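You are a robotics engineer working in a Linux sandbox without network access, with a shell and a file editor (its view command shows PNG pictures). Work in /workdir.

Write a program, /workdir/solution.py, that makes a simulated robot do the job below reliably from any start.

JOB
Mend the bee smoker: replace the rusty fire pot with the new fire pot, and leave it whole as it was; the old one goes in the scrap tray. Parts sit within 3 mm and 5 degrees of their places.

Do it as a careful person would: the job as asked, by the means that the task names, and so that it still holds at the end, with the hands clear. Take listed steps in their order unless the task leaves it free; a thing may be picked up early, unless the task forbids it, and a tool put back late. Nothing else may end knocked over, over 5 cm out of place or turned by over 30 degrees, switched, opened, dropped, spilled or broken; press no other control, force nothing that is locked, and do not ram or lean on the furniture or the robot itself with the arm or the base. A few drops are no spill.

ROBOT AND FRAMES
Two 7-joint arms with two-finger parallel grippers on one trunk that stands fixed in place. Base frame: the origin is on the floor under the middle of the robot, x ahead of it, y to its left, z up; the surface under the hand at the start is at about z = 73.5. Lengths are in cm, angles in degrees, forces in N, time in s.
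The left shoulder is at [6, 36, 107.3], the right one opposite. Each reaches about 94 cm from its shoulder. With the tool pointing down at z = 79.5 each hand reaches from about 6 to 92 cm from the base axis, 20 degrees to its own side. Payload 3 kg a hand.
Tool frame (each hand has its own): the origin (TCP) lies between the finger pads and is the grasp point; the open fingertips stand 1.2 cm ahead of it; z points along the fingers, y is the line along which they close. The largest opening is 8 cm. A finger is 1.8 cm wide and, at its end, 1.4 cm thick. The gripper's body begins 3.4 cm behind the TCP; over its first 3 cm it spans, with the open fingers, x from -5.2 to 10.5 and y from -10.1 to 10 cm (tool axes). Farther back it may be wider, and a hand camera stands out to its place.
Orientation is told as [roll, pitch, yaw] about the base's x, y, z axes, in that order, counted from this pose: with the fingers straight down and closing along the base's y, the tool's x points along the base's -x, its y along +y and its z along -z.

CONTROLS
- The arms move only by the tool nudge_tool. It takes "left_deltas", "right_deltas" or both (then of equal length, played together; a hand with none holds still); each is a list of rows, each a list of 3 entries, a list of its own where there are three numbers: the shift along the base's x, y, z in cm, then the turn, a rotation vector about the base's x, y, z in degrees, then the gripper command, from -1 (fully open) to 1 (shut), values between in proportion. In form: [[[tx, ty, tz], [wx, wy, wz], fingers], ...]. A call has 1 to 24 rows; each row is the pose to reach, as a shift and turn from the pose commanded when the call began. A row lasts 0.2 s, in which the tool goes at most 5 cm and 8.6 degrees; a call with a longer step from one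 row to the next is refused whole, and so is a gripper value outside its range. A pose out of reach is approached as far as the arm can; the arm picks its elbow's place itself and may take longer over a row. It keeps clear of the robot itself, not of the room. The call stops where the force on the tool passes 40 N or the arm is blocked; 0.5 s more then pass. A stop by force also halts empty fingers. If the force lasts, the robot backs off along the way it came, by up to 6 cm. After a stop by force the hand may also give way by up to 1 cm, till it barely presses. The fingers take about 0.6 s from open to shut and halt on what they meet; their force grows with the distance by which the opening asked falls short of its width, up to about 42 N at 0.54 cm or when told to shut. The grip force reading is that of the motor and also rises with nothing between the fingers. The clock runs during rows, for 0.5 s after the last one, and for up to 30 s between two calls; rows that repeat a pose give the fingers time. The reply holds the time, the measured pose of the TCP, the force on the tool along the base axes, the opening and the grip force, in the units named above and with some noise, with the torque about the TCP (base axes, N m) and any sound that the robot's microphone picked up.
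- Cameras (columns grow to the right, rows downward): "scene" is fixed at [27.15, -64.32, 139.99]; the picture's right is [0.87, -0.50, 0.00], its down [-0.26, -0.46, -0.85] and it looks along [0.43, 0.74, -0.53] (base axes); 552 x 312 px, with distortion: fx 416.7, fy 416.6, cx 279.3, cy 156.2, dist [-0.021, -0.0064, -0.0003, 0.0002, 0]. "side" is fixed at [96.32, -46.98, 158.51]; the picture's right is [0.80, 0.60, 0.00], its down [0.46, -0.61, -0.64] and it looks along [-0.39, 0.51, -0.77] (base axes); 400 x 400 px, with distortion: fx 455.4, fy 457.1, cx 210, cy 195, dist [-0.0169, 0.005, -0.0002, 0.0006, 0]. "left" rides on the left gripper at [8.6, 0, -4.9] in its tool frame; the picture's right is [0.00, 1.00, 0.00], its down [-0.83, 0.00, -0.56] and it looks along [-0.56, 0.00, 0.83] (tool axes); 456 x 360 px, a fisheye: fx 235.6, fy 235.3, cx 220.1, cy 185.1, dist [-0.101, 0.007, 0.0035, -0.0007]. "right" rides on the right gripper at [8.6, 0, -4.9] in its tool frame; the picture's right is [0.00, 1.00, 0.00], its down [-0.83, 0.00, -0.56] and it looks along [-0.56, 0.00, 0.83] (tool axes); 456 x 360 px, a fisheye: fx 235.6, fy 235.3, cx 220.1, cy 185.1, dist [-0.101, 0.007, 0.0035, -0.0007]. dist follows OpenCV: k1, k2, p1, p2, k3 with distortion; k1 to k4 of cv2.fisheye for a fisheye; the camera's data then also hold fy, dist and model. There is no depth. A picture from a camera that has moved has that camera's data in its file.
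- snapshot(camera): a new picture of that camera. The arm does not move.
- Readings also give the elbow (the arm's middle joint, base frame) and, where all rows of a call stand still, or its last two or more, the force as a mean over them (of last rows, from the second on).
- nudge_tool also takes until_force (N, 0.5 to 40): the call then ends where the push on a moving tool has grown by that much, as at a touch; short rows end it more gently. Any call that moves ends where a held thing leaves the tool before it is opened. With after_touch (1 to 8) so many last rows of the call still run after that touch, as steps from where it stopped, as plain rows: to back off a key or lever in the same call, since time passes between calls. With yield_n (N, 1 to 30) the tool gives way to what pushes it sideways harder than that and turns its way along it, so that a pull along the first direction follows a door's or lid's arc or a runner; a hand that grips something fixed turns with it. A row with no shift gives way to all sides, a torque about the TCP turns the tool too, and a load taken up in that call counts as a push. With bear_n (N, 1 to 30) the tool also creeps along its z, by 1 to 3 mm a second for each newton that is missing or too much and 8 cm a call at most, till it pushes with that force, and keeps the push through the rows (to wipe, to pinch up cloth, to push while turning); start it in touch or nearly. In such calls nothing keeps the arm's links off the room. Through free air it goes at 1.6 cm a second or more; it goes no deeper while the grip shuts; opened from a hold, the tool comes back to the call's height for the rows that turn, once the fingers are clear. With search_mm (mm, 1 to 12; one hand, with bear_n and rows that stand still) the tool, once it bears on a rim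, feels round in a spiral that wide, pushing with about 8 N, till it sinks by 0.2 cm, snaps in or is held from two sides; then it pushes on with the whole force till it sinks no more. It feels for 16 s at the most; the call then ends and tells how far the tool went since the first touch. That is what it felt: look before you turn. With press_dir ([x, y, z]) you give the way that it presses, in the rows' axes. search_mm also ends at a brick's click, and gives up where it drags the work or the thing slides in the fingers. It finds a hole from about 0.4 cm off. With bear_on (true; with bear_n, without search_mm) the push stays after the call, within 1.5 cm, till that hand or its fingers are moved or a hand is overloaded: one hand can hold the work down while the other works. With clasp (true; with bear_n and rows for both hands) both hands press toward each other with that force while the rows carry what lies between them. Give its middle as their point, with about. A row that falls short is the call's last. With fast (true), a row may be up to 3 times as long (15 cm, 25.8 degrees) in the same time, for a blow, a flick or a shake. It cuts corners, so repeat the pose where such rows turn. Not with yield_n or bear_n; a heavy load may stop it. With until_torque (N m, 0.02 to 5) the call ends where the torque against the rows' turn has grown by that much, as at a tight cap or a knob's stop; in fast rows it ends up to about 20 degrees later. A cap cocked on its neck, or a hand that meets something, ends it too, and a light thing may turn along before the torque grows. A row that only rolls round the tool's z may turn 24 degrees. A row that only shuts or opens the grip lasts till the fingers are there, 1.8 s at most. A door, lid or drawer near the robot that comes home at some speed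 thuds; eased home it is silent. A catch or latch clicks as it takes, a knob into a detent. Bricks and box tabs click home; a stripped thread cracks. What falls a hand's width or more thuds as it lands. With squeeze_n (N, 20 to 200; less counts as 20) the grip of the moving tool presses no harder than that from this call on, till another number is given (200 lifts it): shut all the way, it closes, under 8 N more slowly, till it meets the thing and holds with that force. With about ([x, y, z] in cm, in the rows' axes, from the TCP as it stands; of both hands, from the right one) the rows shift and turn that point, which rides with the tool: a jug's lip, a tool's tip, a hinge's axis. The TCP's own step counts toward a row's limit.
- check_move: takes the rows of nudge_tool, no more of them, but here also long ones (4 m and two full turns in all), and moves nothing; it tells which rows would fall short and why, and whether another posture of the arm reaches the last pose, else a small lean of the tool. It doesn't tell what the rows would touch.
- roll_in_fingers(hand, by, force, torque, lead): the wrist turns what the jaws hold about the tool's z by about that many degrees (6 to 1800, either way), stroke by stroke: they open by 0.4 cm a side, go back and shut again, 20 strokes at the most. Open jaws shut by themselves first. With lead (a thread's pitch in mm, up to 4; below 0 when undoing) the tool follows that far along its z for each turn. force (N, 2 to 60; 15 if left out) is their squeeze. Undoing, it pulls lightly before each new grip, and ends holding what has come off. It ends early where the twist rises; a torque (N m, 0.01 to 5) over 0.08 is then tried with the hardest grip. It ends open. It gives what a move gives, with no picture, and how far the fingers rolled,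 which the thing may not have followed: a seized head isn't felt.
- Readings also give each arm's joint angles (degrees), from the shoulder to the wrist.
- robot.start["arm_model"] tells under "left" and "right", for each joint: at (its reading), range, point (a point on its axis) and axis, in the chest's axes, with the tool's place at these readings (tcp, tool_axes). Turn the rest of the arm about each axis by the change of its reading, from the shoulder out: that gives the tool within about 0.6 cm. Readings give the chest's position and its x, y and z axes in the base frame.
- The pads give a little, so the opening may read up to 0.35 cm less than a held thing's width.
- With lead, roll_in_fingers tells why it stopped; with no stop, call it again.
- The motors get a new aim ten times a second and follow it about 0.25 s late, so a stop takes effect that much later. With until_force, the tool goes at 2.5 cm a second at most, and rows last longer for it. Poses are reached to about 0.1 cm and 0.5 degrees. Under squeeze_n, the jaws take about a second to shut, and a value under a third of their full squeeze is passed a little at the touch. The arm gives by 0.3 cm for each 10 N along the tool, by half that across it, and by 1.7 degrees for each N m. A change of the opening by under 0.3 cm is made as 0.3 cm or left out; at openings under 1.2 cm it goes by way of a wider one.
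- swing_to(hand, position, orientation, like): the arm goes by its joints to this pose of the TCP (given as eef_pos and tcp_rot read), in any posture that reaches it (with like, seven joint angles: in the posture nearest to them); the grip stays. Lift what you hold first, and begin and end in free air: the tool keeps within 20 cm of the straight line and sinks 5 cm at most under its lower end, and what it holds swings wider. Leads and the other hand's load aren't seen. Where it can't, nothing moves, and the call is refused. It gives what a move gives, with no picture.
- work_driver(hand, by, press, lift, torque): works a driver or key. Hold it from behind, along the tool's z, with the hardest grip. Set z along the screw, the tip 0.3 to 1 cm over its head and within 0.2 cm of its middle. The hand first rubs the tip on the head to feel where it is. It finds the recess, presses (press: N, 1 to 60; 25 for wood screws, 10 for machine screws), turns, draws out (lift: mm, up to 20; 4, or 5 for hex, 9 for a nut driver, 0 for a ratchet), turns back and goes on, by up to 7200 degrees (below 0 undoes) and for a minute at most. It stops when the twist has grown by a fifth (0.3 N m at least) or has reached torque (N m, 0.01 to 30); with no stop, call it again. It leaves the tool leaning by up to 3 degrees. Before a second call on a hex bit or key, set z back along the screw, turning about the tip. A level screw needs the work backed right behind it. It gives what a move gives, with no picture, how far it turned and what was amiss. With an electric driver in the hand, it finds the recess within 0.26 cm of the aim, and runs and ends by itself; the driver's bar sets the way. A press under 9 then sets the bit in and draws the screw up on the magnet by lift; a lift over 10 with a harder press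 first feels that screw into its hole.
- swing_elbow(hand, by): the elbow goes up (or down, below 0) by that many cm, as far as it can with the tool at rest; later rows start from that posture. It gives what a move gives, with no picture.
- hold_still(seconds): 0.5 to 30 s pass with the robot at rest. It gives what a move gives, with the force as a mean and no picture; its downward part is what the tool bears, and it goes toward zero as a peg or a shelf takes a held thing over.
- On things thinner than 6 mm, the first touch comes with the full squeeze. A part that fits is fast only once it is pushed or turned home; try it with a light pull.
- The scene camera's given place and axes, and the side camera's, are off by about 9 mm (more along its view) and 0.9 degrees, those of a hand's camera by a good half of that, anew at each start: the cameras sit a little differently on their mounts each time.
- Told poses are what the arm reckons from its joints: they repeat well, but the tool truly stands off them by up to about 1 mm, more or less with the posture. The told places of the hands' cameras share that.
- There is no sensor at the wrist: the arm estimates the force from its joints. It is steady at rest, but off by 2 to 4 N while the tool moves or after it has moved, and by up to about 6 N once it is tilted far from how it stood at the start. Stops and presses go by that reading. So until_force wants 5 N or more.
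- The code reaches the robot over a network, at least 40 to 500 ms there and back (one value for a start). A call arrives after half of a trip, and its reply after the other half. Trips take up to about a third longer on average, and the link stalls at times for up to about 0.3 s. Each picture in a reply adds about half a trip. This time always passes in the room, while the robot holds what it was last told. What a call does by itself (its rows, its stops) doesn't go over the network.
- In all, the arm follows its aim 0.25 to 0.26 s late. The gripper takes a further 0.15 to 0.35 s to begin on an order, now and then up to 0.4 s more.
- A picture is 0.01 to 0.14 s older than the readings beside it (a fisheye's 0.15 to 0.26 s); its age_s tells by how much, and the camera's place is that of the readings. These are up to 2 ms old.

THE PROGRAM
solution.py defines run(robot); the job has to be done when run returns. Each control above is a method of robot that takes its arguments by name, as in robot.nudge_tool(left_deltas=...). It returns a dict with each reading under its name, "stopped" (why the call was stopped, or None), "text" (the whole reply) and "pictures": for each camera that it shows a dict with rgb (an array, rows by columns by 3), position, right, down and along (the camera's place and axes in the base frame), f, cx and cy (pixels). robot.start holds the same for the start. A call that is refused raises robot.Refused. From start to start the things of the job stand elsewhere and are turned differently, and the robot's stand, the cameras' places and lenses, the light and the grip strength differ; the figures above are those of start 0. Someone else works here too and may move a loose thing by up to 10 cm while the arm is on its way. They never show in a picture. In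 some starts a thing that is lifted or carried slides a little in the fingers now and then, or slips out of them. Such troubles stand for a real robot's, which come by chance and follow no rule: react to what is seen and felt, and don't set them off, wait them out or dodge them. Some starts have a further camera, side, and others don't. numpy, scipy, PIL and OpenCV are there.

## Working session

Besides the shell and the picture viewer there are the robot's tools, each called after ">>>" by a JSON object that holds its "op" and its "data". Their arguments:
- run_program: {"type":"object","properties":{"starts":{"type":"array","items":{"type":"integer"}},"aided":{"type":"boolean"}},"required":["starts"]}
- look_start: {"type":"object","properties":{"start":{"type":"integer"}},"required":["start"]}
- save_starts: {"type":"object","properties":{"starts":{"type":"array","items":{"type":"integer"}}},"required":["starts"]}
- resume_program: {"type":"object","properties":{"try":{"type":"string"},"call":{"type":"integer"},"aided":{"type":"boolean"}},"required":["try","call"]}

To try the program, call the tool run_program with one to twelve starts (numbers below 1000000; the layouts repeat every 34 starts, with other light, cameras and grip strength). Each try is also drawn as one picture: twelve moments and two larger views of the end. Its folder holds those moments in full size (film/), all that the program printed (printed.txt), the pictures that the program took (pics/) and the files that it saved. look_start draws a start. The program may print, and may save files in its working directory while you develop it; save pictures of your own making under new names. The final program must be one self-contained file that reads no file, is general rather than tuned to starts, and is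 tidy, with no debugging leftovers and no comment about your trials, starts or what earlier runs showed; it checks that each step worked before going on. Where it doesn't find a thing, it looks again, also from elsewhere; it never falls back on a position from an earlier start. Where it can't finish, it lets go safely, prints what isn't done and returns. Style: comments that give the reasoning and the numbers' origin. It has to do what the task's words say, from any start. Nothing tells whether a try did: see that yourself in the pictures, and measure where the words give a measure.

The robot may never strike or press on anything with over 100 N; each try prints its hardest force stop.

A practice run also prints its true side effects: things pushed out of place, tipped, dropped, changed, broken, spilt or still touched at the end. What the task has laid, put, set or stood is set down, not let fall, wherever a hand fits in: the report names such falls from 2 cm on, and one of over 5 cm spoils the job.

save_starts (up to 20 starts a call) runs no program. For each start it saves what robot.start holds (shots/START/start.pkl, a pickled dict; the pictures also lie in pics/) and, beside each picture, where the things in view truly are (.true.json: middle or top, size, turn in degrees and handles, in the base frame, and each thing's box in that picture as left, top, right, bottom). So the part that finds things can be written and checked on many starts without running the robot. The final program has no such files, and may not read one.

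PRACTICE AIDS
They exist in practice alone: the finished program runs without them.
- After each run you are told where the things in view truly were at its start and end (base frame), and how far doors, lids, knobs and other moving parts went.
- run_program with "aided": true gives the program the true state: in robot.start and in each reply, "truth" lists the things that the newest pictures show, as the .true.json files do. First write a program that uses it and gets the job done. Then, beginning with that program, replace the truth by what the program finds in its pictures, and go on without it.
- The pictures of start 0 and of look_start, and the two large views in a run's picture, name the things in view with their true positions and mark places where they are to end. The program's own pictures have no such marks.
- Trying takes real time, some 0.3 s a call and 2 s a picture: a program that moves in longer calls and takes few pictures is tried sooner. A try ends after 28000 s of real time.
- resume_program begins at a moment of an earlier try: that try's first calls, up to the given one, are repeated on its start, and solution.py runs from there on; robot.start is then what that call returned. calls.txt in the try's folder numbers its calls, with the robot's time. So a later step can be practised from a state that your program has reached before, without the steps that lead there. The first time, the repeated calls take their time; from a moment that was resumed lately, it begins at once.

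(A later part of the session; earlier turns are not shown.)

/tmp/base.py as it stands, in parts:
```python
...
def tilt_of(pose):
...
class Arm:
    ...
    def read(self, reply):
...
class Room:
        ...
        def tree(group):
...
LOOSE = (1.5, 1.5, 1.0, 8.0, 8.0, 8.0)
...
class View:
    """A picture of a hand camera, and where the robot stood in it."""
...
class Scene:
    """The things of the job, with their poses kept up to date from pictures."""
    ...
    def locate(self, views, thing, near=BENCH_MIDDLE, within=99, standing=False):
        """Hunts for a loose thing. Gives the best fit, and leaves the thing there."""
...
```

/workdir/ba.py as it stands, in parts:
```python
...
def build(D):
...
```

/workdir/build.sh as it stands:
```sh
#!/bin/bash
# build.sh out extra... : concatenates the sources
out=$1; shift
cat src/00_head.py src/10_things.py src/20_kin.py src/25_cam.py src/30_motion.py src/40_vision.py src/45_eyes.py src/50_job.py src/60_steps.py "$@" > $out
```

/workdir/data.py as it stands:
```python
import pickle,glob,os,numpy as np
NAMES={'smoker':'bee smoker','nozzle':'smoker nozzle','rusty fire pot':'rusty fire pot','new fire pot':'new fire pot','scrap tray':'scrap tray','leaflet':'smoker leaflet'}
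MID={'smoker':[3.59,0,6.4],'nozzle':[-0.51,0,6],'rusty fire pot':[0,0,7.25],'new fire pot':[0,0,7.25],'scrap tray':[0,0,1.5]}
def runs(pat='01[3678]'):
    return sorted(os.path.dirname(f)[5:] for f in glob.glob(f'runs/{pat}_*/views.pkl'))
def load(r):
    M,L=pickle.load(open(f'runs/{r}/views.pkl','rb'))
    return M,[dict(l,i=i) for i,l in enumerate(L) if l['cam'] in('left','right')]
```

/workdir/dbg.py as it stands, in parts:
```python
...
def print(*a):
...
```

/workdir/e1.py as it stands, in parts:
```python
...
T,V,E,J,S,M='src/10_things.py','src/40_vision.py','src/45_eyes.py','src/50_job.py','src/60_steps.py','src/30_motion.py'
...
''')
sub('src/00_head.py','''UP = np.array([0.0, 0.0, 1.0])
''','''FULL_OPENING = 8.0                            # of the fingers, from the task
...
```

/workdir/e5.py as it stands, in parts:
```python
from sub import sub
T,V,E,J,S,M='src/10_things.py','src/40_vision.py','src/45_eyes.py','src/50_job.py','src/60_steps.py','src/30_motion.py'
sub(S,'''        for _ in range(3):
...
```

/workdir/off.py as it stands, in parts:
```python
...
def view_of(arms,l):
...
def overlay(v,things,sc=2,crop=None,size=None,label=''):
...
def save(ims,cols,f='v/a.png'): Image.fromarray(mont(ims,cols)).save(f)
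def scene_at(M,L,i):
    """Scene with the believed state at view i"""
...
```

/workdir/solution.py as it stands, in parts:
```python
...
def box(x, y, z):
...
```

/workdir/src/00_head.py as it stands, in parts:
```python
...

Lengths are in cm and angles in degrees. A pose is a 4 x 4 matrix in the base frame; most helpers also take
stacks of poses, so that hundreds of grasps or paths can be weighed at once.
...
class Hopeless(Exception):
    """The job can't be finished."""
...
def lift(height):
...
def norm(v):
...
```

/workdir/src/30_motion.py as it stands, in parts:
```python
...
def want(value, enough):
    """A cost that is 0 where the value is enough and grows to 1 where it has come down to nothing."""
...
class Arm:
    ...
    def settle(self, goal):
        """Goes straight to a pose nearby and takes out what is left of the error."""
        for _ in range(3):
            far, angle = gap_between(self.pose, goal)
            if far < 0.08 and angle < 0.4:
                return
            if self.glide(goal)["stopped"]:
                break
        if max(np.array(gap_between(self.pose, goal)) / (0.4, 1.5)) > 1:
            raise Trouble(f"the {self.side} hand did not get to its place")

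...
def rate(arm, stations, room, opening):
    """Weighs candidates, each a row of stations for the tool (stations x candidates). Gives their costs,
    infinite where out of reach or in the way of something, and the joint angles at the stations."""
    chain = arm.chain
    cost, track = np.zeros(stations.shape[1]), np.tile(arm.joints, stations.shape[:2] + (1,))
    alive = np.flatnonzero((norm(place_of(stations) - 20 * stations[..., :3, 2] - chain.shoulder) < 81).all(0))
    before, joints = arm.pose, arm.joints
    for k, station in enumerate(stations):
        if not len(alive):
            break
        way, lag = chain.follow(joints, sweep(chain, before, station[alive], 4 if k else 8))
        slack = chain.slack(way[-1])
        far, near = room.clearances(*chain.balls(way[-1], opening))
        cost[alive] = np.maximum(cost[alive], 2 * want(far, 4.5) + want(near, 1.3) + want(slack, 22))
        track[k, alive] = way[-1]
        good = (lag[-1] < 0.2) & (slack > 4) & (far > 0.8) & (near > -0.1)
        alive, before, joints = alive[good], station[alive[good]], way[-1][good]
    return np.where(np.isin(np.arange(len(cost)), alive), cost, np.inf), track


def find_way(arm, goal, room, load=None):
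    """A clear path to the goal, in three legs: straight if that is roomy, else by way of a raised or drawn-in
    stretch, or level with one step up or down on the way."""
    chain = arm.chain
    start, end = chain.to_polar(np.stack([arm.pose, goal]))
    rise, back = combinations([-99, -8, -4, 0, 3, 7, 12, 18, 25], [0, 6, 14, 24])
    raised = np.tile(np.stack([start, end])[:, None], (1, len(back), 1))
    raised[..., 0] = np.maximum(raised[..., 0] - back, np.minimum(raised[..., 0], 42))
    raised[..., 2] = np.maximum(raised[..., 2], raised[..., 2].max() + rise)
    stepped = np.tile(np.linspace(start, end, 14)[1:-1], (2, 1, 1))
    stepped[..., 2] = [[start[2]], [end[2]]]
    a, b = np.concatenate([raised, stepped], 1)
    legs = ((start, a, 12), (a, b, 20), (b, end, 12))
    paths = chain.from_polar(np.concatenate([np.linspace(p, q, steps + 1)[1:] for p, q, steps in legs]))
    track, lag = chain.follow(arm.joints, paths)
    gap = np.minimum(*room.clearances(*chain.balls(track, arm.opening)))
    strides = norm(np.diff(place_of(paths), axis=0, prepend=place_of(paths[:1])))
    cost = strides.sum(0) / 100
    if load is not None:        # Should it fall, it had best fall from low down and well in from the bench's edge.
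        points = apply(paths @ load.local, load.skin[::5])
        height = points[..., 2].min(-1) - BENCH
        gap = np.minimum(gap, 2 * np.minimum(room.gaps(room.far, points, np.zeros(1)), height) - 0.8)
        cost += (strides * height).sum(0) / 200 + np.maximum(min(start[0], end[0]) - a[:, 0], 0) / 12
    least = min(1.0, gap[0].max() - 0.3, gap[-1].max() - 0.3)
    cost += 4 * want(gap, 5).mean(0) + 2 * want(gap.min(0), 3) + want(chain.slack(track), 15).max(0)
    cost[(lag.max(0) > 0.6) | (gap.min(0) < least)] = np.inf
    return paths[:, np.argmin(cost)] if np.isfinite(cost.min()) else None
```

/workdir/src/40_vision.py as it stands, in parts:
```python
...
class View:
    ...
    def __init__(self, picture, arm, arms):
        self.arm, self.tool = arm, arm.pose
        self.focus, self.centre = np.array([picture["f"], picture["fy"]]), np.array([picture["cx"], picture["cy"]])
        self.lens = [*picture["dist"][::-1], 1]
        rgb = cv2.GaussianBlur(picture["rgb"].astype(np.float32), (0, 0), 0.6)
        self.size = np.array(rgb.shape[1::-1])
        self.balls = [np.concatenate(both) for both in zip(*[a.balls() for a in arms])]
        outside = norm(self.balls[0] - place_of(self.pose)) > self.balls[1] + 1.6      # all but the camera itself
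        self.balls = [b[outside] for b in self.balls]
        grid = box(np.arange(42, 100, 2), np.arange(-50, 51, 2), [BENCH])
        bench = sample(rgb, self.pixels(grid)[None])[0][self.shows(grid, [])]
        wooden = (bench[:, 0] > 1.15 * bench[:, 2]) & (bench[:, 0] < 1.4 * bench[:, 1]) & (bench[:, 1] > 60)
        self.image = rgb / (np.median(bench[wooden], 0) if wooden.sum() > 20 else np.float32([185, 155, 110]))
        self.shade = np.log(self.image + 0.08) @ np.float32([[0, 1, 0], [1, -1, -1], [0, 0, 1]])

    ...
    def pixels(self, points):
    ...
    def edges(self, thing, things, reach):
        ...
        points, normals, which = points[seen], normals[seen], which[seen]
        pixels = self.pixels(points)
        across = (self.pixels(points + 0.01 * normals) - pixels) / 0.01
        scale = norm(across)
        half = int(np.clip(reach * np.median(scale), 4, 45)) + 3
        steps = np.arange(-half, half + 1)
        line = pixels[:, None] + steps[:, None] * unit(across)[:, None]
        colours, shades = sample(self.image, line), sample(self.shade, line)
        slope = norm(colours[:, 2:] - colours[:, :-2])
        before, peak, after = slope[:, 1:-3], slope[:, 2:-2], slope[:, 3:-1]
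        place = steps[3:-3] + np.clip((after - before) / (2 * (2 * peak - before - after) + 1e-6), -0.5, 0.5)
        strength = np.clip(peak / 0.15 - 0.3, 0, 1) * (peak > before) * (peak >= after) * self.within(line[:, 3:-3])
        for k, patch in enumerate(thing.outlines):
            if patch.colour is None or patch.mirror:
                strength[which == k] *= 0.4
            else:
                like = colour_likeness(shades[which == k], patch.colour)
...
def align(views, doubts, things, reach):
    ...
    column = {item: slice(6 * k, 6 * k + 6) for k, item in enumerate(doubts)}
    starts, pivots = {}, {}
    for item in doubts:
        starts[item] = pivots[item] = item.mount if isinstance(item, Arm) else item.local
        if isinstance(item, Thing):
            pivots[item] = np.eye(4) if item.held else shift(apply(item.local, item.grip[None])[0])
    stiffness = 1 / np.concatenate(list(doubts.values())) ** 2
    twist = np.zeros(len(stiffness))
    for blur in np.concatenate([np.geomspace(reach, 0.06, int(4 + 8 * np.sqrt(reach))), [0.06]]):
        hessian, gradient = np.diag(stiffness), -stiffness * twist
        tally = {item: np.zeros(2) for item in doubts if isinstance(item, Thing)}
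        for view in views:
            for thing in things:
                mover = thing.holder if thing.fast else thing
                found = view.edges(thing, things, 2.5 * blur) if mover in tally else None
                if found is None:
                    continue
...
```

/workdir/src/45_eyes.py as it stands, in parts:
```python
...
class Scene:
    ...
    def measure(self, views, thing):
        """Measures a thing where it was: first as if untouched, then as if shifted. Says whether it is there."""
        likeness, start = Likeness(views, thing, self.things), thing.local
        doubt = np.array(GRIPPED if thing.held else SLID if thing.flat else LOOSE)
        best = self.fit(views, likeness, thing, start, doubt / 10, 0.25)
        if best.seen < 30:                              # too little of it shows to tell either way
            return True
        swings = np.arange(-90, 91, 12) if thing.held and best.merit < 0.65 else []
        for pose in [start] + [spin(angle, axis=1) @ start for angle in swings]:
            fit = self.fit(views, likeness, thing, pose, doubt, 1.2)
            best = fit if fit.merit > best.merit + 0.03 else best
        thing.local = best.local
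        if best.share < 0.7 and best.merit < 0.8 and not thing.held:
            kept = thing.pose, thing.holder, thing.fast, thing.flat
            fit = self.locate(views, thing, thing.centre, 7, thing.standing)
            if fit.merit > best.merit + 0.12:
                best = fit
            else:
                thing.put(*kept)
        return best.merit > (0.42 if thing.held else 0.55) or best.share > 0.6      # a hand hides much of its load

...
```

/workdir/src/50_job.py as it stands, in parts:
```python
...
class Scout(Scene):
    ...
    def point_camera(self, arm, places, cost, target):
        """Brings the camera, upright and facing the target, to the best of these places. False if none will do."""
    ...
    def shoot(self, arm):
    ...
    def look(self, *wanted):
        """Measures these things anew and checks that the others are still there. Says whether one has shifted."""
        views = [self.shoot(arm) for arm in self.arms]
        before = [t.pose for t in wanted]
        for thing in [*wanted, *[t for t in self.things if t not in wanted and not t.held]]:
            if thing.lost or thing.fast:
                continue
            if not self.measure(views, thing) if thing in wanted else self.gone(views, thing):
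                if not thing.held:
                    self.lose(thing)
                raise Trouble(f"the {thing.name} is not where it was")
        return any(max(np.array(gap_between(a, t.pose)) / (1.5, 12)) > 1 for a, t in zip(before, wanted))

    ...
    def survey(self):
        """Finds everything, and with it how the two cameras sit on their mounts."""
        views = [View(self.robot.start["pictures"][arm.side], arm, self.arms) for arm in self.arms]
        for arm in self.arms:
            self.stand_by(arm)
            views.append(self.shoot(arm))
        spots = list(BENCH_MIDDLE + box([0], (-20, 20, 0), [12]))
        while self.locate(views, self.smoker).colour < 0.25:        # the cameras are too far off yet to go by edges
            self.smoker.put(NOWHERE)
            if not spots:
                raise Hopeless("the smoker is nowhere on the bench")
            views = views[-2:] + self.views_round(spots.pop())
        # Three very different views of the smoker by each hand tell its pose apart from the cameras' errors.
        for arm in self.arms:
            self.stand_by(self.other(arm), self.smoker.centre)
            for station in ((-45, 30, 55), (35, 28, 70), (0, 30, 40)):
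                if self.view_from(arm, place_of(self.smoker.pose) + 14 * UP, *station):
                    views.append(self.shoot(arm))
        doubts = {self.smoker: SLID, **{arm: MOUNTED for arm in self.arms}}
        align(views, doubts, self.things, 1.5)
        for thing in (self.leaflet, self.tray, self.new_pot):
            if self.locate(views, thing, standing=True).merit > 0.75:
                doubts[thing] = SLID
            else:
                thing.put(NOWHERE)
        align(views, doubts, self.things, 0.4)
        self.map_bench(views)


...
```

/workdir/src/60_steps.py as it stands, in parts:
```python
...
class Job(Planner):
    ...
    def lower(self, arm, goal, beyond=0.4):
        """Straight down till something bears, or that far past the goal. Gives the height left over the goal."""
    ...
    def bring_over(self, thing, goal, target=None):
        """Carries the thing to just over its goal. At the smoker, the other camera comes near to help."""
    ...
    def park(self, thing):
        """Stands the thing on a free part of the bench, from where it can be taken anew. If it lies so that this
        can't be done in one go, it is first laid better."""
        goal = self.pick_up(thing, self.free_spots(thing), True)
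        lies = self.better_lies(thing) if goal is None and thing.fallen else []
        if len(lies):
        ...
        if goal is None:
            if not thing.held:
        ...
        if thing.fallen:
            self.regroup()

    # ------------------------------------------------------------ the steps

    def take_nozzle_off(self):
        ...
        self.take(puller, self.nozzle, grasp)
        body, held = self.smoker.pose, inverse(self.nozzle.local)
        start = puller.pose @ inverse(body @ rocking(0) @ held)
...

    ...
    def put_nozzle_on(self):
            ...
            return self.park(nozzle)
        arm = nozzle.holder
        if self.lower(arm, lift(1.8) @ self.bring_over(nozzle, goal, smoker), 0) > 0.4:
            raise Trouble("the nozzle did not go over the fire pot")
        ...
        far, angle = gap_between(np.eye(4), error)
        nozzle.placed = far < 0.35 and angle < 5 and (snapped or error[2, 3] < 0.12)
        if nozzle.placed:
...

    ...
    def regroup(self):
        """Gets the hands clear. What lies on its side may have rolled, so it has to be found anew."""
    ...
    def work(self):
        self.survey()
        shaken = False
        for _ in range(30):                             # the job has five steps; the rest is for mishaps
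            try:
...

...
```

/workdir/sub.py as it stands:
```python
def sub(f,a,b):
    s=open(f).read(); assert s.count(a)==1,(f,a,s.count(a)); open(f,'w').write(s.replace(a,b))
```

>>> {"op": "run_program", "data": {"starts": [105,117,103,104,106,108,109,111], "aided": true}}

```text
start 105: the program ran to its end; ended at 471 s after 198 calls; force stops 0; side effects: none; picture: runs/035_start105/film.png
truly, at the start (base frame, cm): bee smoker middle [73.5, -18.7, 79.9], turned -160.0 degrees; new fire pot middle [75.1, -38.4, 80.7], turned -151.0 degrees; smoker nozzle middle [77.3, -17.4, 91.0], turned -160.0 degrees; porch scrap top [62.7, 6.0, 73.9], turned -65.0 degrees; scrap tray middle [62.7, 6.0, 75.0], turned -65.0 degrees
truly, at the end (base frame, cm): bee smoker middle [74.8, -18.5, 79.9], turned -160.0 degrees; new fire pot middle [78.1, -17.2, 81.2], turned -134.0 degrees; smoker nozzle middle [78.6, -17.1, 91.0], turned -160.0 degrees; rusty fire pot middle [62.9, 5.9, 81.2], turned -166.0 degrees; porch scrap top [62.7, 6.0, 73.9], turned -65.0 degrees
END nozzle [ 0.05 -0.02  0.  ] yaw 0.0 tilt 0 cpu 88 ['test drop', 'test drop', 'nozzle has been moved']

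start 117: the program ran to its end; ended at 443 s after 200 calls; force stops 0; side effects: none; picture: runs/035_start117/film.png
truly, at the start (base frame, cm): bee smoker middle [70.9, -9.0, 79.9], turned -89.0 degrees; new fire pot middle [77.6, -27.0, 80.7], turned 48.0 degrees; smoker nozzle middle [70.8, -4.9, 91.0], turned -89.0 degrees; porch scrap top [62.5, 12.0, 73.9], turned -109.0 degrees; scrap tray middle [62.5, 12.0, 75.0], turned -109.0 degrees
truly, at the end (base frame, cm): bee smoker middle [71.0, -7.6, 79.9], turned -89.0 degrees; new fire pot middle [70.9, -4.0, 81.2], turned 94.0 degrees; smoker nozzle middle [71.0, -3.6, 91.0], turned -89.0 degrees; rusty fire pot middle [62.5, 12.1, 81.2], turned -73.0 degrees; porch scrap top [62.5, 12.1, 73.9], turned -109.0 degrees; scrap tray middle [62.5, 12.1, 75.0], turned -109.0 degrees
END nozzle [0.1  0.07 0.  ] yaw 0.0 tilt 1 cpu 87 ['test drop', 'test drop']

start 103: the program ran to its end; ended at 482 s after 218 calls; force stops 0; side effects: none; picture: runs/035_start103/film.png
truly, at the start (base frame, cm): bee smoker middle [70.0, -17.3, 79.9], turned -163.0 degrees; new fire pot middle [67.5, -35.0, 80.7], turned 96.0 degrees; smoker nozzle middle [73.9, -16.1, 91.0], turned -163.0 degrees; porch scrap top [86.7, 12.0, 73.9], turned -127.0 degrees
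truly, at the end (base frame, cm): bee smoker middle [70.7, -17.1, 79.9], turned -162.0 degrees; new fire pot middle [74.0, -16.0, 81.2], turned 3.0 degrees; smoker nozzle middle [74.5, -15.9, 91.0], turned -162.0 degrees; rusty fire pot middle [86.6, 12.0, 81.2], turned 162.0 degrees; porch scrap top [86.7, 12.1, 73.9], turned -127.0 degrees
END nozzle [0.12 0.03 0.  ] yaw 0.0 tilt 0 cpu 109 ['test drop', 'test drop']

start 104: the program ran to its end; ended at 407 s after 191 calls; force stops 0; side effects: none; picture: runs/035_start104/film.png
truly, at the start (base frame, cm): bee smoker middle [74.3, -12.8, 79.9], turned -70.0 degrees; new fire pot middle [58.8, -28.9, 80.7], turned 64.0 degrees; smoker nozzle middle [72.9, -9.0, 91.0], turned -70.0 degrees; porch scrap top [55.2, -2.2, 73.9], turned -77.0 degrees; scrap tray middle [55.2, -2.2, 75.0], turned -77.0 degrees
truly, at the end (base frame, cm): bee smoker middle [74.0, -12.1, 79.9], turned -70.0 degrees; new fire pot middle [72.6, -8.7, 81.2], turned -127.0 degrees; smoker nozzle middle [72.6, -8.3, 91.0], turned -70.0 degrees; rusty fire pot middle [55.3, -2.2, 81.1], turned -130.0 degrees; porch scrap top [55.2, -2.2, 73.9], turned -77.0 degrees
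END nozzle [ 0.05 -0.02  0.  ] yaw 0.0 tilt 0 cpu 80 ['test drop', 'test drop']

start 106: the program ran to its end; ended at 429 s after 191 calls; force stops 0; side effects: none; picture: runs/035_start106/film.png
truly, at the start (base frame, cm): bee smoker middle [74.7, -0.5, 79.9], turned -147.0 degrees; new fire pot middle [48.6, 2.7, 80.7], turned 48.0 degrees; smoker nozzle middle [78.1, 1.7, 91.0], turned -147.0 degrees; porch scrap top [53.7, 23.6, 73.9], turned -120.0 degrees; scrap tray middle [53.7, 23.6, 75.0], turned -120.0 degrees
truly, at the end (base frame, cm): bee smoker middle [75.1, -0.3, 79.9], turned -147.0 degrees; new fire pot middle [78.0, 1.6, 81.2], turned -28.0 degrees; smoker nozzle middle [78.4, 1.9, 91.0], turned -146.0 degrees; rusty fire pot middle [53.7, 23.5, 81.2], turned -142.0 degrees; porch scrap top [53.7, 23.6, 73.9], turned -120.0 degrees; scrap tray middle [53.7, 23.6, 75.0], turned -120.0 degrees
END nozzle [ 0.13 -0.05  0.  ] yaw 1.0 tilt 0 cpu 83 ['test drop', 'test drop']

start 108: the program ran to its end; ended at 639 s after 253 calls; force stops 0; side effects: none; picture: runs/035_start108/film.png
truly, at the start (base frame, cm): bee smoker middle [68.8, -11.8, 79.9], turned -87.0 degrees; new fire pot middle [86.3, -2.2, 80.7], turned -43.0 degrees; smoker nozzle middle [68.5, -7.8, 91.0], turned -87.0 degrees; porch scrap top [76.6, 18.7, 73.9], turned -104.0 degrees; scrap tray middle [76.6, 18.7, 75.0], turned -104.0 degrees
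truly, at the end (base frame, cm): bee smoker middle [68.8, -10.9, 79.9], turned -86.0 degrees; new fire pot middle [68.7, -7.3, 81.2], turned -154.0 degrees; smoker nozzle middle [68.6, -6.9, 91.0], turned -86.0 degrees; rusty fire pot middle [77.2, 21.7, 81.2], turned -2.0 degrees; porch scrap top [76.6, 18.7, 73.9], turned -104.0 degrees
END nozzle [0.1  0.08 0.  ] yaw 0.0 tilt 0 cpu 145 ['test drop', 'test drop', 'new pot slipped', 'new pot slipped', 'new pot slipped']

start 109: the program ran to its end; ended at 411 s after 190 calls; force stops 0; side effects: none; picture: runs/035_start109/film.png
truly, at the start (base frame, cm): bee smoker middle [70.7, -15.4, 79.9], turned -120.0 degrees; new fire pot middle [68.4, -31.2, 80.7], turned -93.0 degrees; smoker nozzle middle [72.7, -11.9, 91.0], turned -120.0 degrees; porch scrap top [78.5, 3.8, 73.9], turned 16.0 degrees
truly, at the end (base frame, cm): bee smoker middle [71.3, -14.9, 79.9], turned -119.0 degrees; new fire pot middle [73.0, -11.9, 81.2], turned 17.0 degrees; smoker nozzle middle [73.3, -11.4, 91.0], turned -118.0 degrees; rusty fire pot middle [78.2, 3.8, 81.2], turned -95.0 degrees; porch scrap top [78.5, 3.8, 73.9], turned 16.0 degrees
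END nozzle [0.07 0.05 0.  ] yaw 1.0 tilt 0 cpu 85 ['test drop', 'test drop']

start 111: the program ran to its end; ended at 462 s after 201 calls; force stops 0; side effects: none; picture: runs/035_start111/film.png
truly, at the start (base frame, cm): bee smoker middle [69.2, -4.8, 79.9], turned -111.0 degrees; new fire pot middle [45.3, 2.7, 80.7], turned -54.0 degrees; smoker nozzle middle [70.6, -1.1, 91.0], turned -111.0 degrees; porch scrap top [53.7, 24.9, 73.9], turned -118.0 degrees; scrap tray middle [53.7, 24.9, 75.0], turned -118.0 degrees
truly, at the end (base frame, cm): bee smoker middle [69.5, -4.0, 79.9], turned -111.0 degrees; new fire pot middle [70.8, -0.7, 81.2], turned -97.0 degrees; smoker nozzle middle [70.9, -0.3, 91.0], turned -111.0 degrees; rusty fire pot middle [53.3, 25.0, 81.2], turned -21.0 degrees; porch scrap top [53.7, 24.9, 73.9], turned -118.0 degrees; scrap tray middle [53.7, 24.9, 75.0], turned -118.0 degrees
END nozzle [ 0.14 -0.02  0.  ] yaw 0.0 tilt 0 cpu 103 ['test drop', 'test drop', 'nozzle slipped']
```

```bash
cd /workdir && for s in 105 117 103 104 106 108 109 111; do echo == $s; grep -E "found|OFF.*(tilt 1[0-9][0-9] |\[ *-?[1-9])|lower|pot off|UNWIND|passed its limit|blocked|Trouble" runs/035_start$s/log.txt | cut -c1-150 | head -40; done; sed -n 1,60p runs/034_start121/log.txt | cut -c1-150
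```

```text
== 105
Trouble: test drop
   found rusty fire pot [62.65  2.84 78.  ] tilt 79
Trouble: test drop
   found new fire pot [ 54.84 -14.09  76.44] tilt 90
   pot off [51.09 -9.09] False
   pot off [-0.04  0.05] True
Trouble: the nozzle has been moved
== 117
Trouble: test drop
   found rusty fire pot [64.79  7.68 78.25] tilt 78
Trouble: test drop
   found new fire pot [ 56.68 -18.14  76.43] tilt 90
   pot off [ 54.02 -12.03] False
   pot off [ 0.08 -0.04] True
== 103
Trouble: test drop
   found rusty fire pot [89.44 14.32 78.  ] tilt 80
   found rusty fire pot [65.24 18.07 76.44] tilt 90
Trouble: test drop
   found new fire pot [ 79.16 -41.45  76.42] tilt 90
   pot off [ 71.96 -35.97] False
   pot off [0.05 0.  ] True
== 104
Trouble: test drop
   found rusty fire pot [55.03  0.54 77.95] tilt 79
Trouble: test drop
   found new fire pot [ 48.65 -22.39  76.42] tilt 90
   pot off [ 54.08 -27.12] False
   pot off [-0.12 -0.06] True
== 106
Trouble: test drop
   found rusty fire pot [53.15 26.58 78.  ] tilt 79
Trouble: test drop
   found new fire pot [47.42 -0.64 76.4 ] tilt 90
   pot off [51.06 -3.27] False
   pot off [0.04 0.  ] True
== 108
Trouble: test drop
   UNWIND left
   found rusty fire pot [78.64 17.83 78.35] tilt 76
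Trouble: test drop
   UNWIND right
   found new fire pot [80.73 -3.05 80.75] tilt 0
Trouble: the new fire pot slipped out of the fingers
   found new fire pot [ 90.54 -14.45  77.55] tilt 93
      OFF find view 53 new fire pot  [ 1.46 -0.75 -1.15] yaw 0 tilt 90 believed 93.3
Trouble: the new fire pot slipped out of the fingers
   found new fire pot [ 91.94 -14.77  76.42] tilt 90
Trouble: the new fire pot slipped out of the fingers
   found new fire pot [ 56.68 -31.48  76.41] tilt 90
   pot off [ 53.99 -21.03] False
   pot off [0.06 0.04] True
== 109
Trouble: test drop
   UNWIND right
   found rusty fire pot [78.99  1.1  78.5 ] tilt 75
Trouble: test drop
   found new fire pot [56.72 -2.65 76.41] tilt 90
   pot off [56.77 19.16] False
   pot off [0.13 0.13] True
== 111
Trouble: test drop
   found rusty fire pot [58.07 24.6  78.93] tilt 71
   lower 0.4
Trouble: test drop
   found new fire pot [48.91  0.35 76.41] tilt 90
   pot off [51.05 -3.03] False
   pot off [0.12 0.03] True
Trouble: the nozzle slipped out of the fingers
   found nozzle [68.28 12.71 79.5 ] tilt 0
survey  [call 0 t 0 view 2]
take_nozzle_off  [call 18 t 40 view 10]
      call 30 t 75.8  ['heard: pop']
park nozzle [call 35 t 84 view 16]
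scrap_old_pot  [call 44 t 103 view 20]
   pick rusty fire pot left (0, 5.84)
      call 55 t 128.8 stopped in row 9 (left hand): the held thing left the tool; the commanded pose is now the  ['heard: thud']
Trouble: the rusty fire pot slipped out of the fingers
regroup  [call 55 t 129 view 22]
find rusty fire pot [call 59 t 140 view 22]
      locate rusty fire pot 1.14 share 0.91 col 0.71 n 129 [ 53.3 -31.5  76.4] 90
      locate rusty fire pot 1.21 share 0.91 col 0.77 n 208 [ 53.4 -31.4  76.4] 90
   found rusty fire pot [ 53.38 -31.39  76.42] tilt 90
scrap_old_pot  [call 67 t 153 view 28]
   pick rusty fire pot right (65, 5.84)
      OFF look view 31 rusty fire pot held [ 0.54  0.07 -0.08] yaw 0 tilt 90 believed 88.0
      call 78 t 176.5 stopped in row 4 (right hand): the held thing left the tool; the commanded pose is now the []
Trouble: the rusty fire pot slipped out of the fingers
regroup  [call 78 t 176 view 32]
find rusty fire pot [call 82 t 186 view 32]
      locate rusty fire pot 1.12 share 0.93 col 0.67 n 115 [ 51.8 -32.   76.4] 90
      locate rusty fire pot 1.18 share 0.88 col 0.75 n 208 [ 52.  -32.   76.4] 90
   found rusty fire pot [ 51.97 -31.95  76.42] tilt 90
scrap_old_pot  [call 90 t 198 view 38]
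   pick rusty fire pot right (65, 5.84)
      OFF look view 41 rusty fire pot held [ 0.53 -0.05 -0.04] yaw 0 tilt 90 believed 88.0
      OFF look view 43 rusty fire pot held [-0.2   0.03 -0.2 ] yaw 0 tilt 3 believed 1.4
      OFF look view 43 scrap tray  [-0.11  0.24  0.01] yaw 0.7 tilt 0 believed 0.0
   lower 0.27
      OFF look view 45 scrap tray  [-0.18  0.21  0.01] yaw 0.6 tilt 0 believed 0.0
fit_new_pot  [call 113 t 244 view 46]
   pick new fire pot right (0, 5.84)
      call 124 t 269.3 stopped in row 7 (right hand): the held thing left the tool; the commanded pose is now the []
Trouble: the new fire pot slipped out of the fingers
regroup  [call 124 t 269 view 48]
find new fire pot [call 127 t 276 view 48]
      locate new fire pot 0.96 share 0.79 col 0.52 n 152 [ 63.3 -29.   80.8] 0
      locate new fire pot 1.03 share 0.70 col 0.78 n 230 [ 63.4 -28.9  80.8] 0
   found new fire pot [ 63.42 -28.94  80.75] tilt 0
fit_new_pot  [call 135 t 289 view 54]
   pick new fire pot right (0, 5.84)
   pot off [0.05 0.11] True
put_nozzle_on  [call 155 t 331 view 60]
   pick nozzle left (0, 2.28)
      call 173 t 373.7 stopped in row 21 (left hand): the force on the tool changed by as much as was asked; the  ['heard: snap']
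      push 22 z 95.69 [0.0, -0.8, 1.5] True
   nozzle off [0.06 0.04 0.05] [ 0.02  0.05 -0.07] True
Done: the rusty fire pot is in the scrap tray, the new one is in the can, and the nozzle is back on.
END nozzle [0.1 0.  0. ] yaw 0.0 tilt 0 cpu 81 ['rusty pot slipped', 'rusty pot slipped', 'new pot slipped']
```

```bash
cd /workdir && export OMP_NUM_THREADS=1 OPENBLAS_NUM_THREADS=1 && grep -n -A22 "find new fire pot.*view 50" runs/035_start108/log.txt | cut -c1-170; cat > k26.py <<'E'
exec(open('off.py').read())
ims=[]
M,L=load('035_start108')
_fit=Scene.fit
def fit(s,v,lk,t,st,d,re):
    f=_fit(s,v,lk,t,st,d,re); print(f'   {f.merit:.2f} sh {f.share:.2f} col {f.colour:.2f}',d is LOOSE,t.centre,round(tilt_of(t.pose))); return f
Scene.fit=fit
S,arms=scene_at(M,L,50); t=S.new_pot; V=[view_of(arms,L[i]) for i in range(50,54)]
for vs,a in((V[:2],()),(V[2:],(np.array([92,-15,76]),20))):
    f=S.locate(vs,t,*a); print(f.merit,t.centre); ims+=[overlay(v,[t,S.leaflet],3,(t.centre,16),380) for v in vs]
for i in (54,55,56,57):
    S,arms=scene_at(M,L,i); v=view_of(arms,L[i]); ims.append(overlay(v,[S.new_pot],3,(S.new_pot.centre,16),380))
save(ims,4)
E
python k26.py
```

```text
32:find new fire pot [call 132 t 324 view 50]
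33-      locate new fire pot 0.66 share 0.38 col 0.79 n 47 [124.5  54.7  76.4] 90
34-      locate new fire pot 0.94 share 0.66 col 0.82 n 114 [ 90.5 -14.4  77.5] 93
35-   found new fire pot [ 90.54 -14.45  77.55] tilt 93
36-      OFF find view 53 new fire pot  [ 1.46 -0.75 -1.15] yaw 0 tilt 90 believed 93.3
37-      OFF look view 55 new fire pot  [-0.25 -0.06  0.4 ] yaw 0 tilt 90 believed 89.1
38-fit_new_pot  [call 140 t 337 view 56]
39-park new fire pot [call 140 t 337 view 56]
40-   pick new fire pot None None
41-   lies 12
42-   pick new fire pot right (115, 5.84)
43-      OFF look view 57 new fire pot  [-0.19 -0.23  0.11] yaw 0 tilt 90 believed 91.0
44-      call 147 t 370.2 stopped in row 6 (right hand): the held thing left the tool; the commanded pose is now the []
45-Trouble: the new fire pot slipped out of the fingers
46-regroup  [call 147 t 370 view 58]
47-   shut 0.0
48-find new fire pot [call 150 t 379 view 58]
49-      locate new fire pot 0.64 share 0.36 col 0.79 n 45 [124.8  55.3  76.4] 90
50-      locate new fire pot 1.13 share 0.85 col 0.75 n 161 [ 91.9 -14.8  76.4] 90
51-   found new fire pot [ 91.94 -14.77  76.42] tilt 90
52-      locate leaflet 0.78 share 0.57 col 0.48 n 384 [106.5   3.5  86.8] 0
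53-fit_new_pot  [call 158 t 394 view 64]
54-park new fire pot [call 158 t 394 view 64]
   0.25 sh 0.14 col 0.26 False [28.15 -3.13 80.75] 0
   0.20 sh 0.14 col 0.16 False [27.86  0.27 80.75] 0
   0.39 sh 0.31 col 0.25 False [67.29 -2.77 80.75] 0
   0.19 sh 0.16 col 0.09 False [62.4  -6.29 80.75] 0
   0.66 sh 0.38 col 0.79 False [124.53  54.73  76.42] 90
   0.66 sh 0.40 col 0.76 False [125.8   56.38  76.44] 90
   0.63 sh 0.38 col 0.74 False [121.14  57.89  76.42] 90
   0.47 sh 0.13 col 0.75 False [119.35 -38.95  76.43] 90
   0.66 sh 0.35 col 0.80 True [119.08  56.08  78.28] 78
   0.51 sh 0.11 col 0.85 True [117.4  -31.26  82.15] 67
   0.71 sh 0.39 col 0.85 True [112.43  40.75  81.37] 97
   0.57 sh 0.38 col 0.59 True [118.08  53.56  76.91] 91
   0.25 sh 0.30 col 0.05 False [124.48  54.81  76.42] 90
   0.20 sh 0.29 col -0.03 False [125.01  55.81  76.44] 90
   0.66 sh 0.45 col 0.70 False [121.16  58.62  76.42] 90
   0.33 sh 0.12 col 0.50 False [120.61 -39.88  76.43] 90
   0.35 sh 0.33 col 0.21 True [119.42  56.71  77.46] 94
   -0.00 sh 0.05 col -0.08 True [117.34 -32.05  81.9 ] 119
   0.53 sh 0.41 col 0.45 True [111.56  40.78  81.85] 84
   0.32 sh 0.33 col 0.12 True [117.88  53.39  77.25] 86
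   0.12 sh 0.31 col -0.23 False [68.77 -6.57 81.15] 0
0.659843085901989 [124.53  54.73  76.42]
   0.32 sh 0.40 col 0.00 False [97.75  3.14 80.75] 0
   0.19 sh 0.28 col -0.12 False [ 88.53 -10.09  80.75] 0
   0.60 sh 0.31 col 0.67 False [95.14 -9.36 76.42] 90
   1.00 sh 0.79 col 0.66 False [ 91.94 -15.19  76.42] 90
   0.15 sh 0.28 col -0.17 False [93.03 -3.62 76.43] 90
   0.43 sh 0.38 col 0.25 False [96.65  6.75 76.42] 90
   0.91 sh 0.59 col 0.85 True [ 95.83 -13.    72.68] 79
   0.83 sh 0.53 col 0.78 True [ 91.87 -15.37  75.75] 92
   0.71 sh 0.46 col 0.74 True [97.39  5.95 79.31] 96
   0.14 sh 0.27 col -0.18 True [94.42 -3.62 75.37] 87
   0.64 sh 0.35 col 0.79 False [123.46  52.49  76.42] 90
   0.44 sh 0.30 col 0.36 False [95.16 -9.57 76.42] 90
   0.43 sh 0.60 col -0.21 False [ 91.96 -15.18  76.42] 90
   0.36 sh 0.33 col 0.16 False [92.96 -3.41 76.43] 90
   0.52 sh 0.39 col 0.39 False [96.49  6.71 76.42] 90
   0.20 sh 0.42 col -0.30 True [ 96.67 -12.92  72.99] 88
   0.15 sh 0.38 col -0.37 True [ 91.81 -15.27  76.19] 82
   0.03 sh 0.24 col -0.35 True [96.47  5.47 79.58] 98
   0.26 sh 0.14 col 0.30 True [95.41 -4.03 76.01] 89
   0.63 sh 0.37 col 0.72 False [123.76  52.74  76.42] 90
   0.67 sh 0.49 col 0.48 False [68.   -8.55 81.15] 0
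0.9982602664518782 [ 91.94 -15.19  76.42]
```

View /workdir/v/a.png

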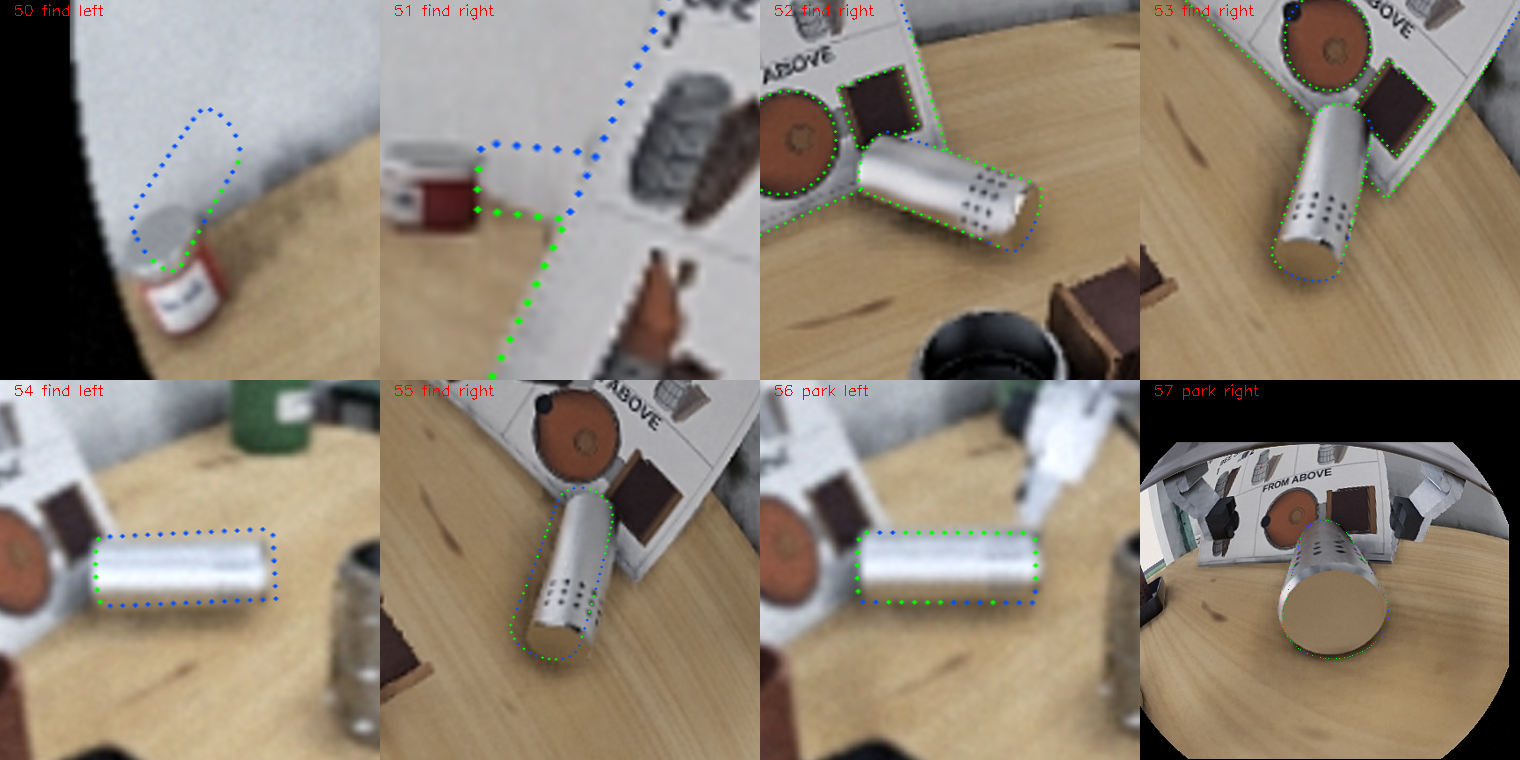

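```bash
cd /workdir && ls runs/035_start108 && python - <<'E'
exec(open('sub.py').read())
sub('src/50_job.py','''        views = [View(self.robot.start["pictures"][arm.side], arm, self.arms) for arm in self.arms]
''','''        views = [self.shoot(arm) for arm in self.arms]
''')
sub('src/60_steps.py','''        self.survey()
        shaken = False
''','''        shaken = False
''')
sub('src/60_steps.py','''                    self.regroup()
                for thing in list(self.things):''','''                    self.regroup()
                if self.not_bench is None:
                    self.survey()
                for thing in list(self.things):''')
E
cat > build.sh <<'E'
#!/bin/bash
# build.sh out extra... : concatenates the sources
out=$1; shift
python - "$out" src/[0-9]*.py "$@" <<'P'
import sys
open(sys.argv[1],'w').write('\n\n\n'.join(open(f).read().strip('\n') for f in sys.argv[2:])+'\n')
P
E
./build.sh /tmp/final.py; awk 'length>120{print FILENAME":"FNR": "length}' /tmp/final.py; python -m pyflakes /tmp/final.py; python -m pycodestyle --max-line-length=120 /tmp/final.py | head; wc /tmp/final.py
```

```text
calls.txt
film
film.png
log.txt
pics
printed.txt
solution.py
state_111.pkl
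state_115.pkl
state_123.pkl
state_131.pkl
state_132.pkl
state_140.pkl
state_147.pkl
state_150.pkl
state_158.pkl
state_172.pkl
state_175.pkl
state_18.pkl
state_183.pkl
state_204.pkl
state_225.pkl
state_35.pkl
state_44.pkl
state_61.pkl
state_65.pkl
state_73.pkl
state_94.pkl
views.pkl
/tmp/final.py:1127: 121
 1628 10645 87103 /tmp/final.py
python3.13: No module named pyflakes
python3.13: No module named pycodestyle
```

```bash
cd /workdir && cat > lint.py <<'E'
import ast,sys,re,collections
src=open(sys.argv[1]).read(); tree=ast.parse(src)
names=collections.Counter(re.findall(r'[A-Za-z_]\w*',re.sub(r'#.*|""".*?"""','',src,flags=0)))
for n in ast.walk(tree):
    if isinstance(n,(ast.FunctionDef,ast.ClassDef)) and names[n.name]<2 and not n.name.startswith('__'): print('unused def',n.name)
    if isinstance(n,(ast.Import,ast.ImportFrom)):
        for a in n.names:
            if names[a.asname or a.name]<2: print('unused import',a.name)
    if isinstance(n,ast.FunctionDef):
        st={x.id for x in ast.walk(n) if isinstance(x,ast.Name) and isinstance(x.ctx,ast.Store)}|{a.arg for a in n.args.args}
        ld={x.id for x in ast.walk(n) if isinstance(x,ast.Name) and isinstance(x.ctx,ast.Load)}
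        for v in st-ld-{'_','self'}: print('unused local',n.name,v)
    if isinstance(n,ast.Attribute) and isinstance(n.ctx,ast.Store) and names[n.attr]<2: print('unused attr',n.attr)
for n in tree.body:
    if isinstance(n,ast.Assign):
        for x in ast.walk(n.targets[0]):
            if isinstance(x,ast.Name) and names[x.id]<2: print('unused const',x.id)
for i,l in enumerate(src.split('\n'),1):
    if len(l)>120 or l!=l.rstrip(): print('line',i,len(l))
E
python lint.py /tmp/final.py; sed -n 1127p /tmp/final.py; grep -c '"jet"\|"hollow"\|"dark"' /tmp/final.py
```

```text
unused def run
line 1127 121
        return self.point_camera(arm, target + offset, (d_side / 40) ** 2 + (d_distance / 12) ** 2 + (d_slope / 20) ** 2,
9
```

```bash
cd /workdir && python - <<'E'
exec(open('sub.py').read())
sub('src/50_job.py','''        return self.point_camera(arm, target + offset, (d_side / 40) ** 2 + (d_distance / 12) ** 2 + (d_slope / 20) ** 2,
                                 target)
''','''        cost = (d_side / 40) ** 2 + (d_distance / 12) ** 2 + (d_slope / 20) ** 2
        return self.point_camera(arm, target + offset, cost, target)
''')
sub('src/00_head.py','''Lengths are in cm''','''The things are found by fitting models of them to the hand cameras' pictures. Grasps and paths are chosen on a
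model of the arms. Each step ends with a look, and the next is chosen by where the things then are; so after a
slip, or when someone has moved a thing, the job goes on from whatever state it is in.

Lengths are in cm''')
sub('src/30_motion.py','''        """Goes straight to a pose nearby and takes out what is left of the error."""''',
'''        """Goes straight to a pose nearby and takes out the error, down to the 0.1 cm and 0.5 degrees of the arm."""''')
sub('src/30_motion.py','''    alive = np.flatnonzero(''','''    # The wrist lies about 20 cm behind the TCP, and can't be more than 81 cm from the shoulder.
    alive = np.flatnonzero(''')
sub('src/30_motion.py','''        cost[alive] = np.maximum(cost[alive], 2 * want(far, 4.5)''','''        # 4.5 cm allow for a forearm that is modelled roughly; the fingers are known better and may come nearer.
        cost[alive] = np.maximum(cost[alive], 2 * want(far, 4.5)''')
sub('src/30_motion.py','''    least = min(1.0,''','''    # A way may be as tight as its ends are, and otherwise has to keep 1 cm clear.
    least = min(1.0,''')
sub('src/40_vision.py','''        grid = box(np.arange(42, 100, 2)''','''        # The light wood of the bench, wherever it shows, is the reference for all colours.
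        grid = box(np.arange(42, 100, 2)''')
sub('src/40_vision.py','''        slope = norm(colours''','''        # An edge is a peak of the change in colour; a parabola through three steps places it between the pixels.
        slope = norm(colours''')
sub('src/40_vision.py','''    for blur in np.concatenate(''','''    # Each round is one step of least squares, in which the doubts pull back toward the poses of the beginning.
    for blur in np.concatenate(''')
sub('src/45_eyes.py','''        swings = np.arange''','''        # What doesn't fit in the hand may have swung about the line between the pads.
        swings = np.arange''')
sub('src/60_steps.py','''        body, held = self.smoker.pose''','''        # Tipped by 12 degrees, the far side of the 8 cm wide skirt rises 1.6 cm, more than it overlaps the can.
        body, held = self.smoker.pose''')
sub('src/60_steps.py','''        arm = nozzle.holder
        if self.lower(arm, lift(1.8)''','''        # It goes over the pot first and is lined up again 1.8 cm over its seat, just clear of the can's rim.
        arm = nozzle.holder
        if self.lower(arm, lift(1.8)''')
sub('src/60_steps.py','''        nozzle.placed = far < 0.35''','''        # The task allows 3 mm and 5 degrees. Without a snap, only its height tells that it is pushed home.
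        nozzle.placed = far < 0.35''')
E
cat > test_giveup.py <<'E'


# gives up with a thing in the hand, to practise letting go
_sd=Job.set_down
def sd(s,thing,goal,target=None):
    k=int(abs(s.robot.start['left_eef_pos'][0])*100)%3
    if thing is (s.nozzle,s.old_pot,s.new_pot)[k] and not ST.get('gave'):
        ST['gave']=1; s.bring_over(thing,goal,target); raise Hopeless('test')
    return _sd(s,thing,goal,target)
Job.set_down=sd
E
./build.sh solution.py dbg.py test_giveup.py; ./build.sh /tmp/final.py; python lint.py /tmp/final.py
```

```text
unused def run
```

>>> {"op": "run_program", "data": {"starts": [112,113,114,115], "aided": true}}

```text
start 112: the program ran to its end; ended at 199 s after 89 calls; force stops 0; side effects: none; picture: runs/036_start112/film.png
truly, at the start (base frame, cm): bee smoker middle [72.8, -2.5, 79.9], turned -68.0 degrees; new fire pot middle [77.3, -23.3, 80.7], turned -106.0 degrees; smoker nozzle middle [71.3, 1.3, 91.0], turned -68.0 degrees; porch scrap top [65.0, 18.6, 73.9], turned -101.0 degrees; scrap tray middle [65.0, 18.6, 75.0], turned -101.0 degrees
truly, at the end (base frame, cm): bee smoker middle [72.9, -2.1, 79.9], turned -67.0 degrees; new fire pot middle [60.0, -15.0, 80.8], turned -102.0 degrees; smoker nozzle middle [83.5, 15.4, 79.5], turned -30.0 degrees; rusty fire pot middle [64.9, 18.6, 81.2], turned -56.0 degrees; porch scrap top [65.0, 18.6, 73.9], turned -101.0 degrees; scrap tray middle [65.0, 18.6, 75.0], turned -101.0 degrees
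Stopped: test. Not done: new fire pot into the can, nozzle back on.
END nozzle [ -7.87  16.6  -11.5 ] yaw 37.0 tilt 0 cpu 44 []

start 113: the program ran to its end; ended at 115 s after 54 calls; force stops 0; side effects: none; picture: runs/036_start113/film.png
truly, at the start (base frame, cm): bee smoker middle [71.2, -2.3, 79.9], turned -39.0 degrees; new fire pot middle [55.4, -9.1, 80.7], turned 126.0 degrees; smoker nozzle middle [68.1, 0.2, 91.0], turned -39.0 degrees; porch scrap top [82.0, 26.3, 73.9], turned -54.0 degrees
truly, at the end (base frame, cm): bee smoker middle [70.9, -1.9, 79.9], turned -38.0 degrees; new fire pot middle [55.4, -9.1, 80.7], turned 126.0 degrees; smoker nozzle middle [59.6, 18.3, 79.5], turned -29.0 degrees; rusty fire pot middle [68.1, 0.3, 81.1], turned -39.0 degrees; porch scrap top [82.0, 26.3, 73.9], turned -54.0 degrees
Stopped: test. Not done: rusty fire pot into the scrap tray, new fire pot into the can, nozzle back on.
END nozzle [-17.24   8.96 -11.5 ] yaw 9.0 tilt 0 cpu 28 []

start 114: the program ran to its end; ended at 198 s after 91 calls; force stops 0; side effects: none; picture: runs/036_start114/film.png
truly, at the start (base frame, cm): bee smoker middle [66.5, -12.5, 79.9], turned -97.0 degrees; new fire pot middle [44.9, 5.3, 80.7], turned -113.0 degrees; smoker nozzle middle [66.9, -8.5, 91.0], turned -97.0 degrees; porch scrap top [63.7, 12.5, 73.9], turned 156.0 degrees; scrap tray middle [63.7, 12.5, 75.0], turned 156.0 degrees; smoker leaflet middle [96.5, 14.6, 86.8], turned -102.0 degrees
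truly, at the end (base frame, cm): bee smoker middle [66.8, -11.4, 79.9], turned -96.0 degrees; new fire pot middle [57.0, 0.1, 80.8], turned -127.0 degrees; smoker nozzle middle [51.1, -11.4, 79.5], turned -104.0 degrees; rusty fire pot middle [63.7, 12.7, 81.2], turned -84.0 degrees; porch scrap top [63.7, 12.5, 73.9], turned 156.0 degrees
Stopped: test. Not done: new fire pot into the can, nozzle back on.
END nozzle [  5.74 -15.61 -11.5 ] yaw -8.0 tilt 0 cpu 45 []

start 115: the program ran to its end; ended at 173 s after 75 calls; force stops 0; side effects: none; picture: runs/036_start115/film.png
truly, at the start (base frame, cm): bee smoker middle [74.9, -15.1, 79.9], turned -162.0 degrees; new fire pot middle [58.6, -24.2, 80.7], turned -57.0 degrees; smoker nozzle middle [78.7, -13.9, 91.0], turned -162.0 degrees; porch scrap top [71.7, 13.7, 73.9], turned -94.0 degrees; scrap tray middle [71.7, 13.7, 75.0], turned -94.0 degrees
truly, at the end (base frame, cm): bee smoker middle [75.4, -15.2, 79.9], turned -161.0 degrees; new fire pot middle [58.6, -24.2, 80.7], turned -57.0 degrees; smoker nozzle middle [78.5, -35.9, 79.5], turned -179.0 degrees; rusty fire pot middle [59.9, -6.0, 80.8], turned -165.0 degrees; porch scrap top [71.7, 13.7, 73.9], turned -94.0 degrees
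Stopped: test. Not done: rusty fire pot into the scrap tray, new fire pot into the can, nozzle back on.
END nozzle [  7.91  20.58 -11.5 ] yaw -18.0 tilt 0 cpu 38 []
```

```bash
cd /workdir && ./build.sh solution.py dbg.py test_wall.py
```

```text
(no output)
```

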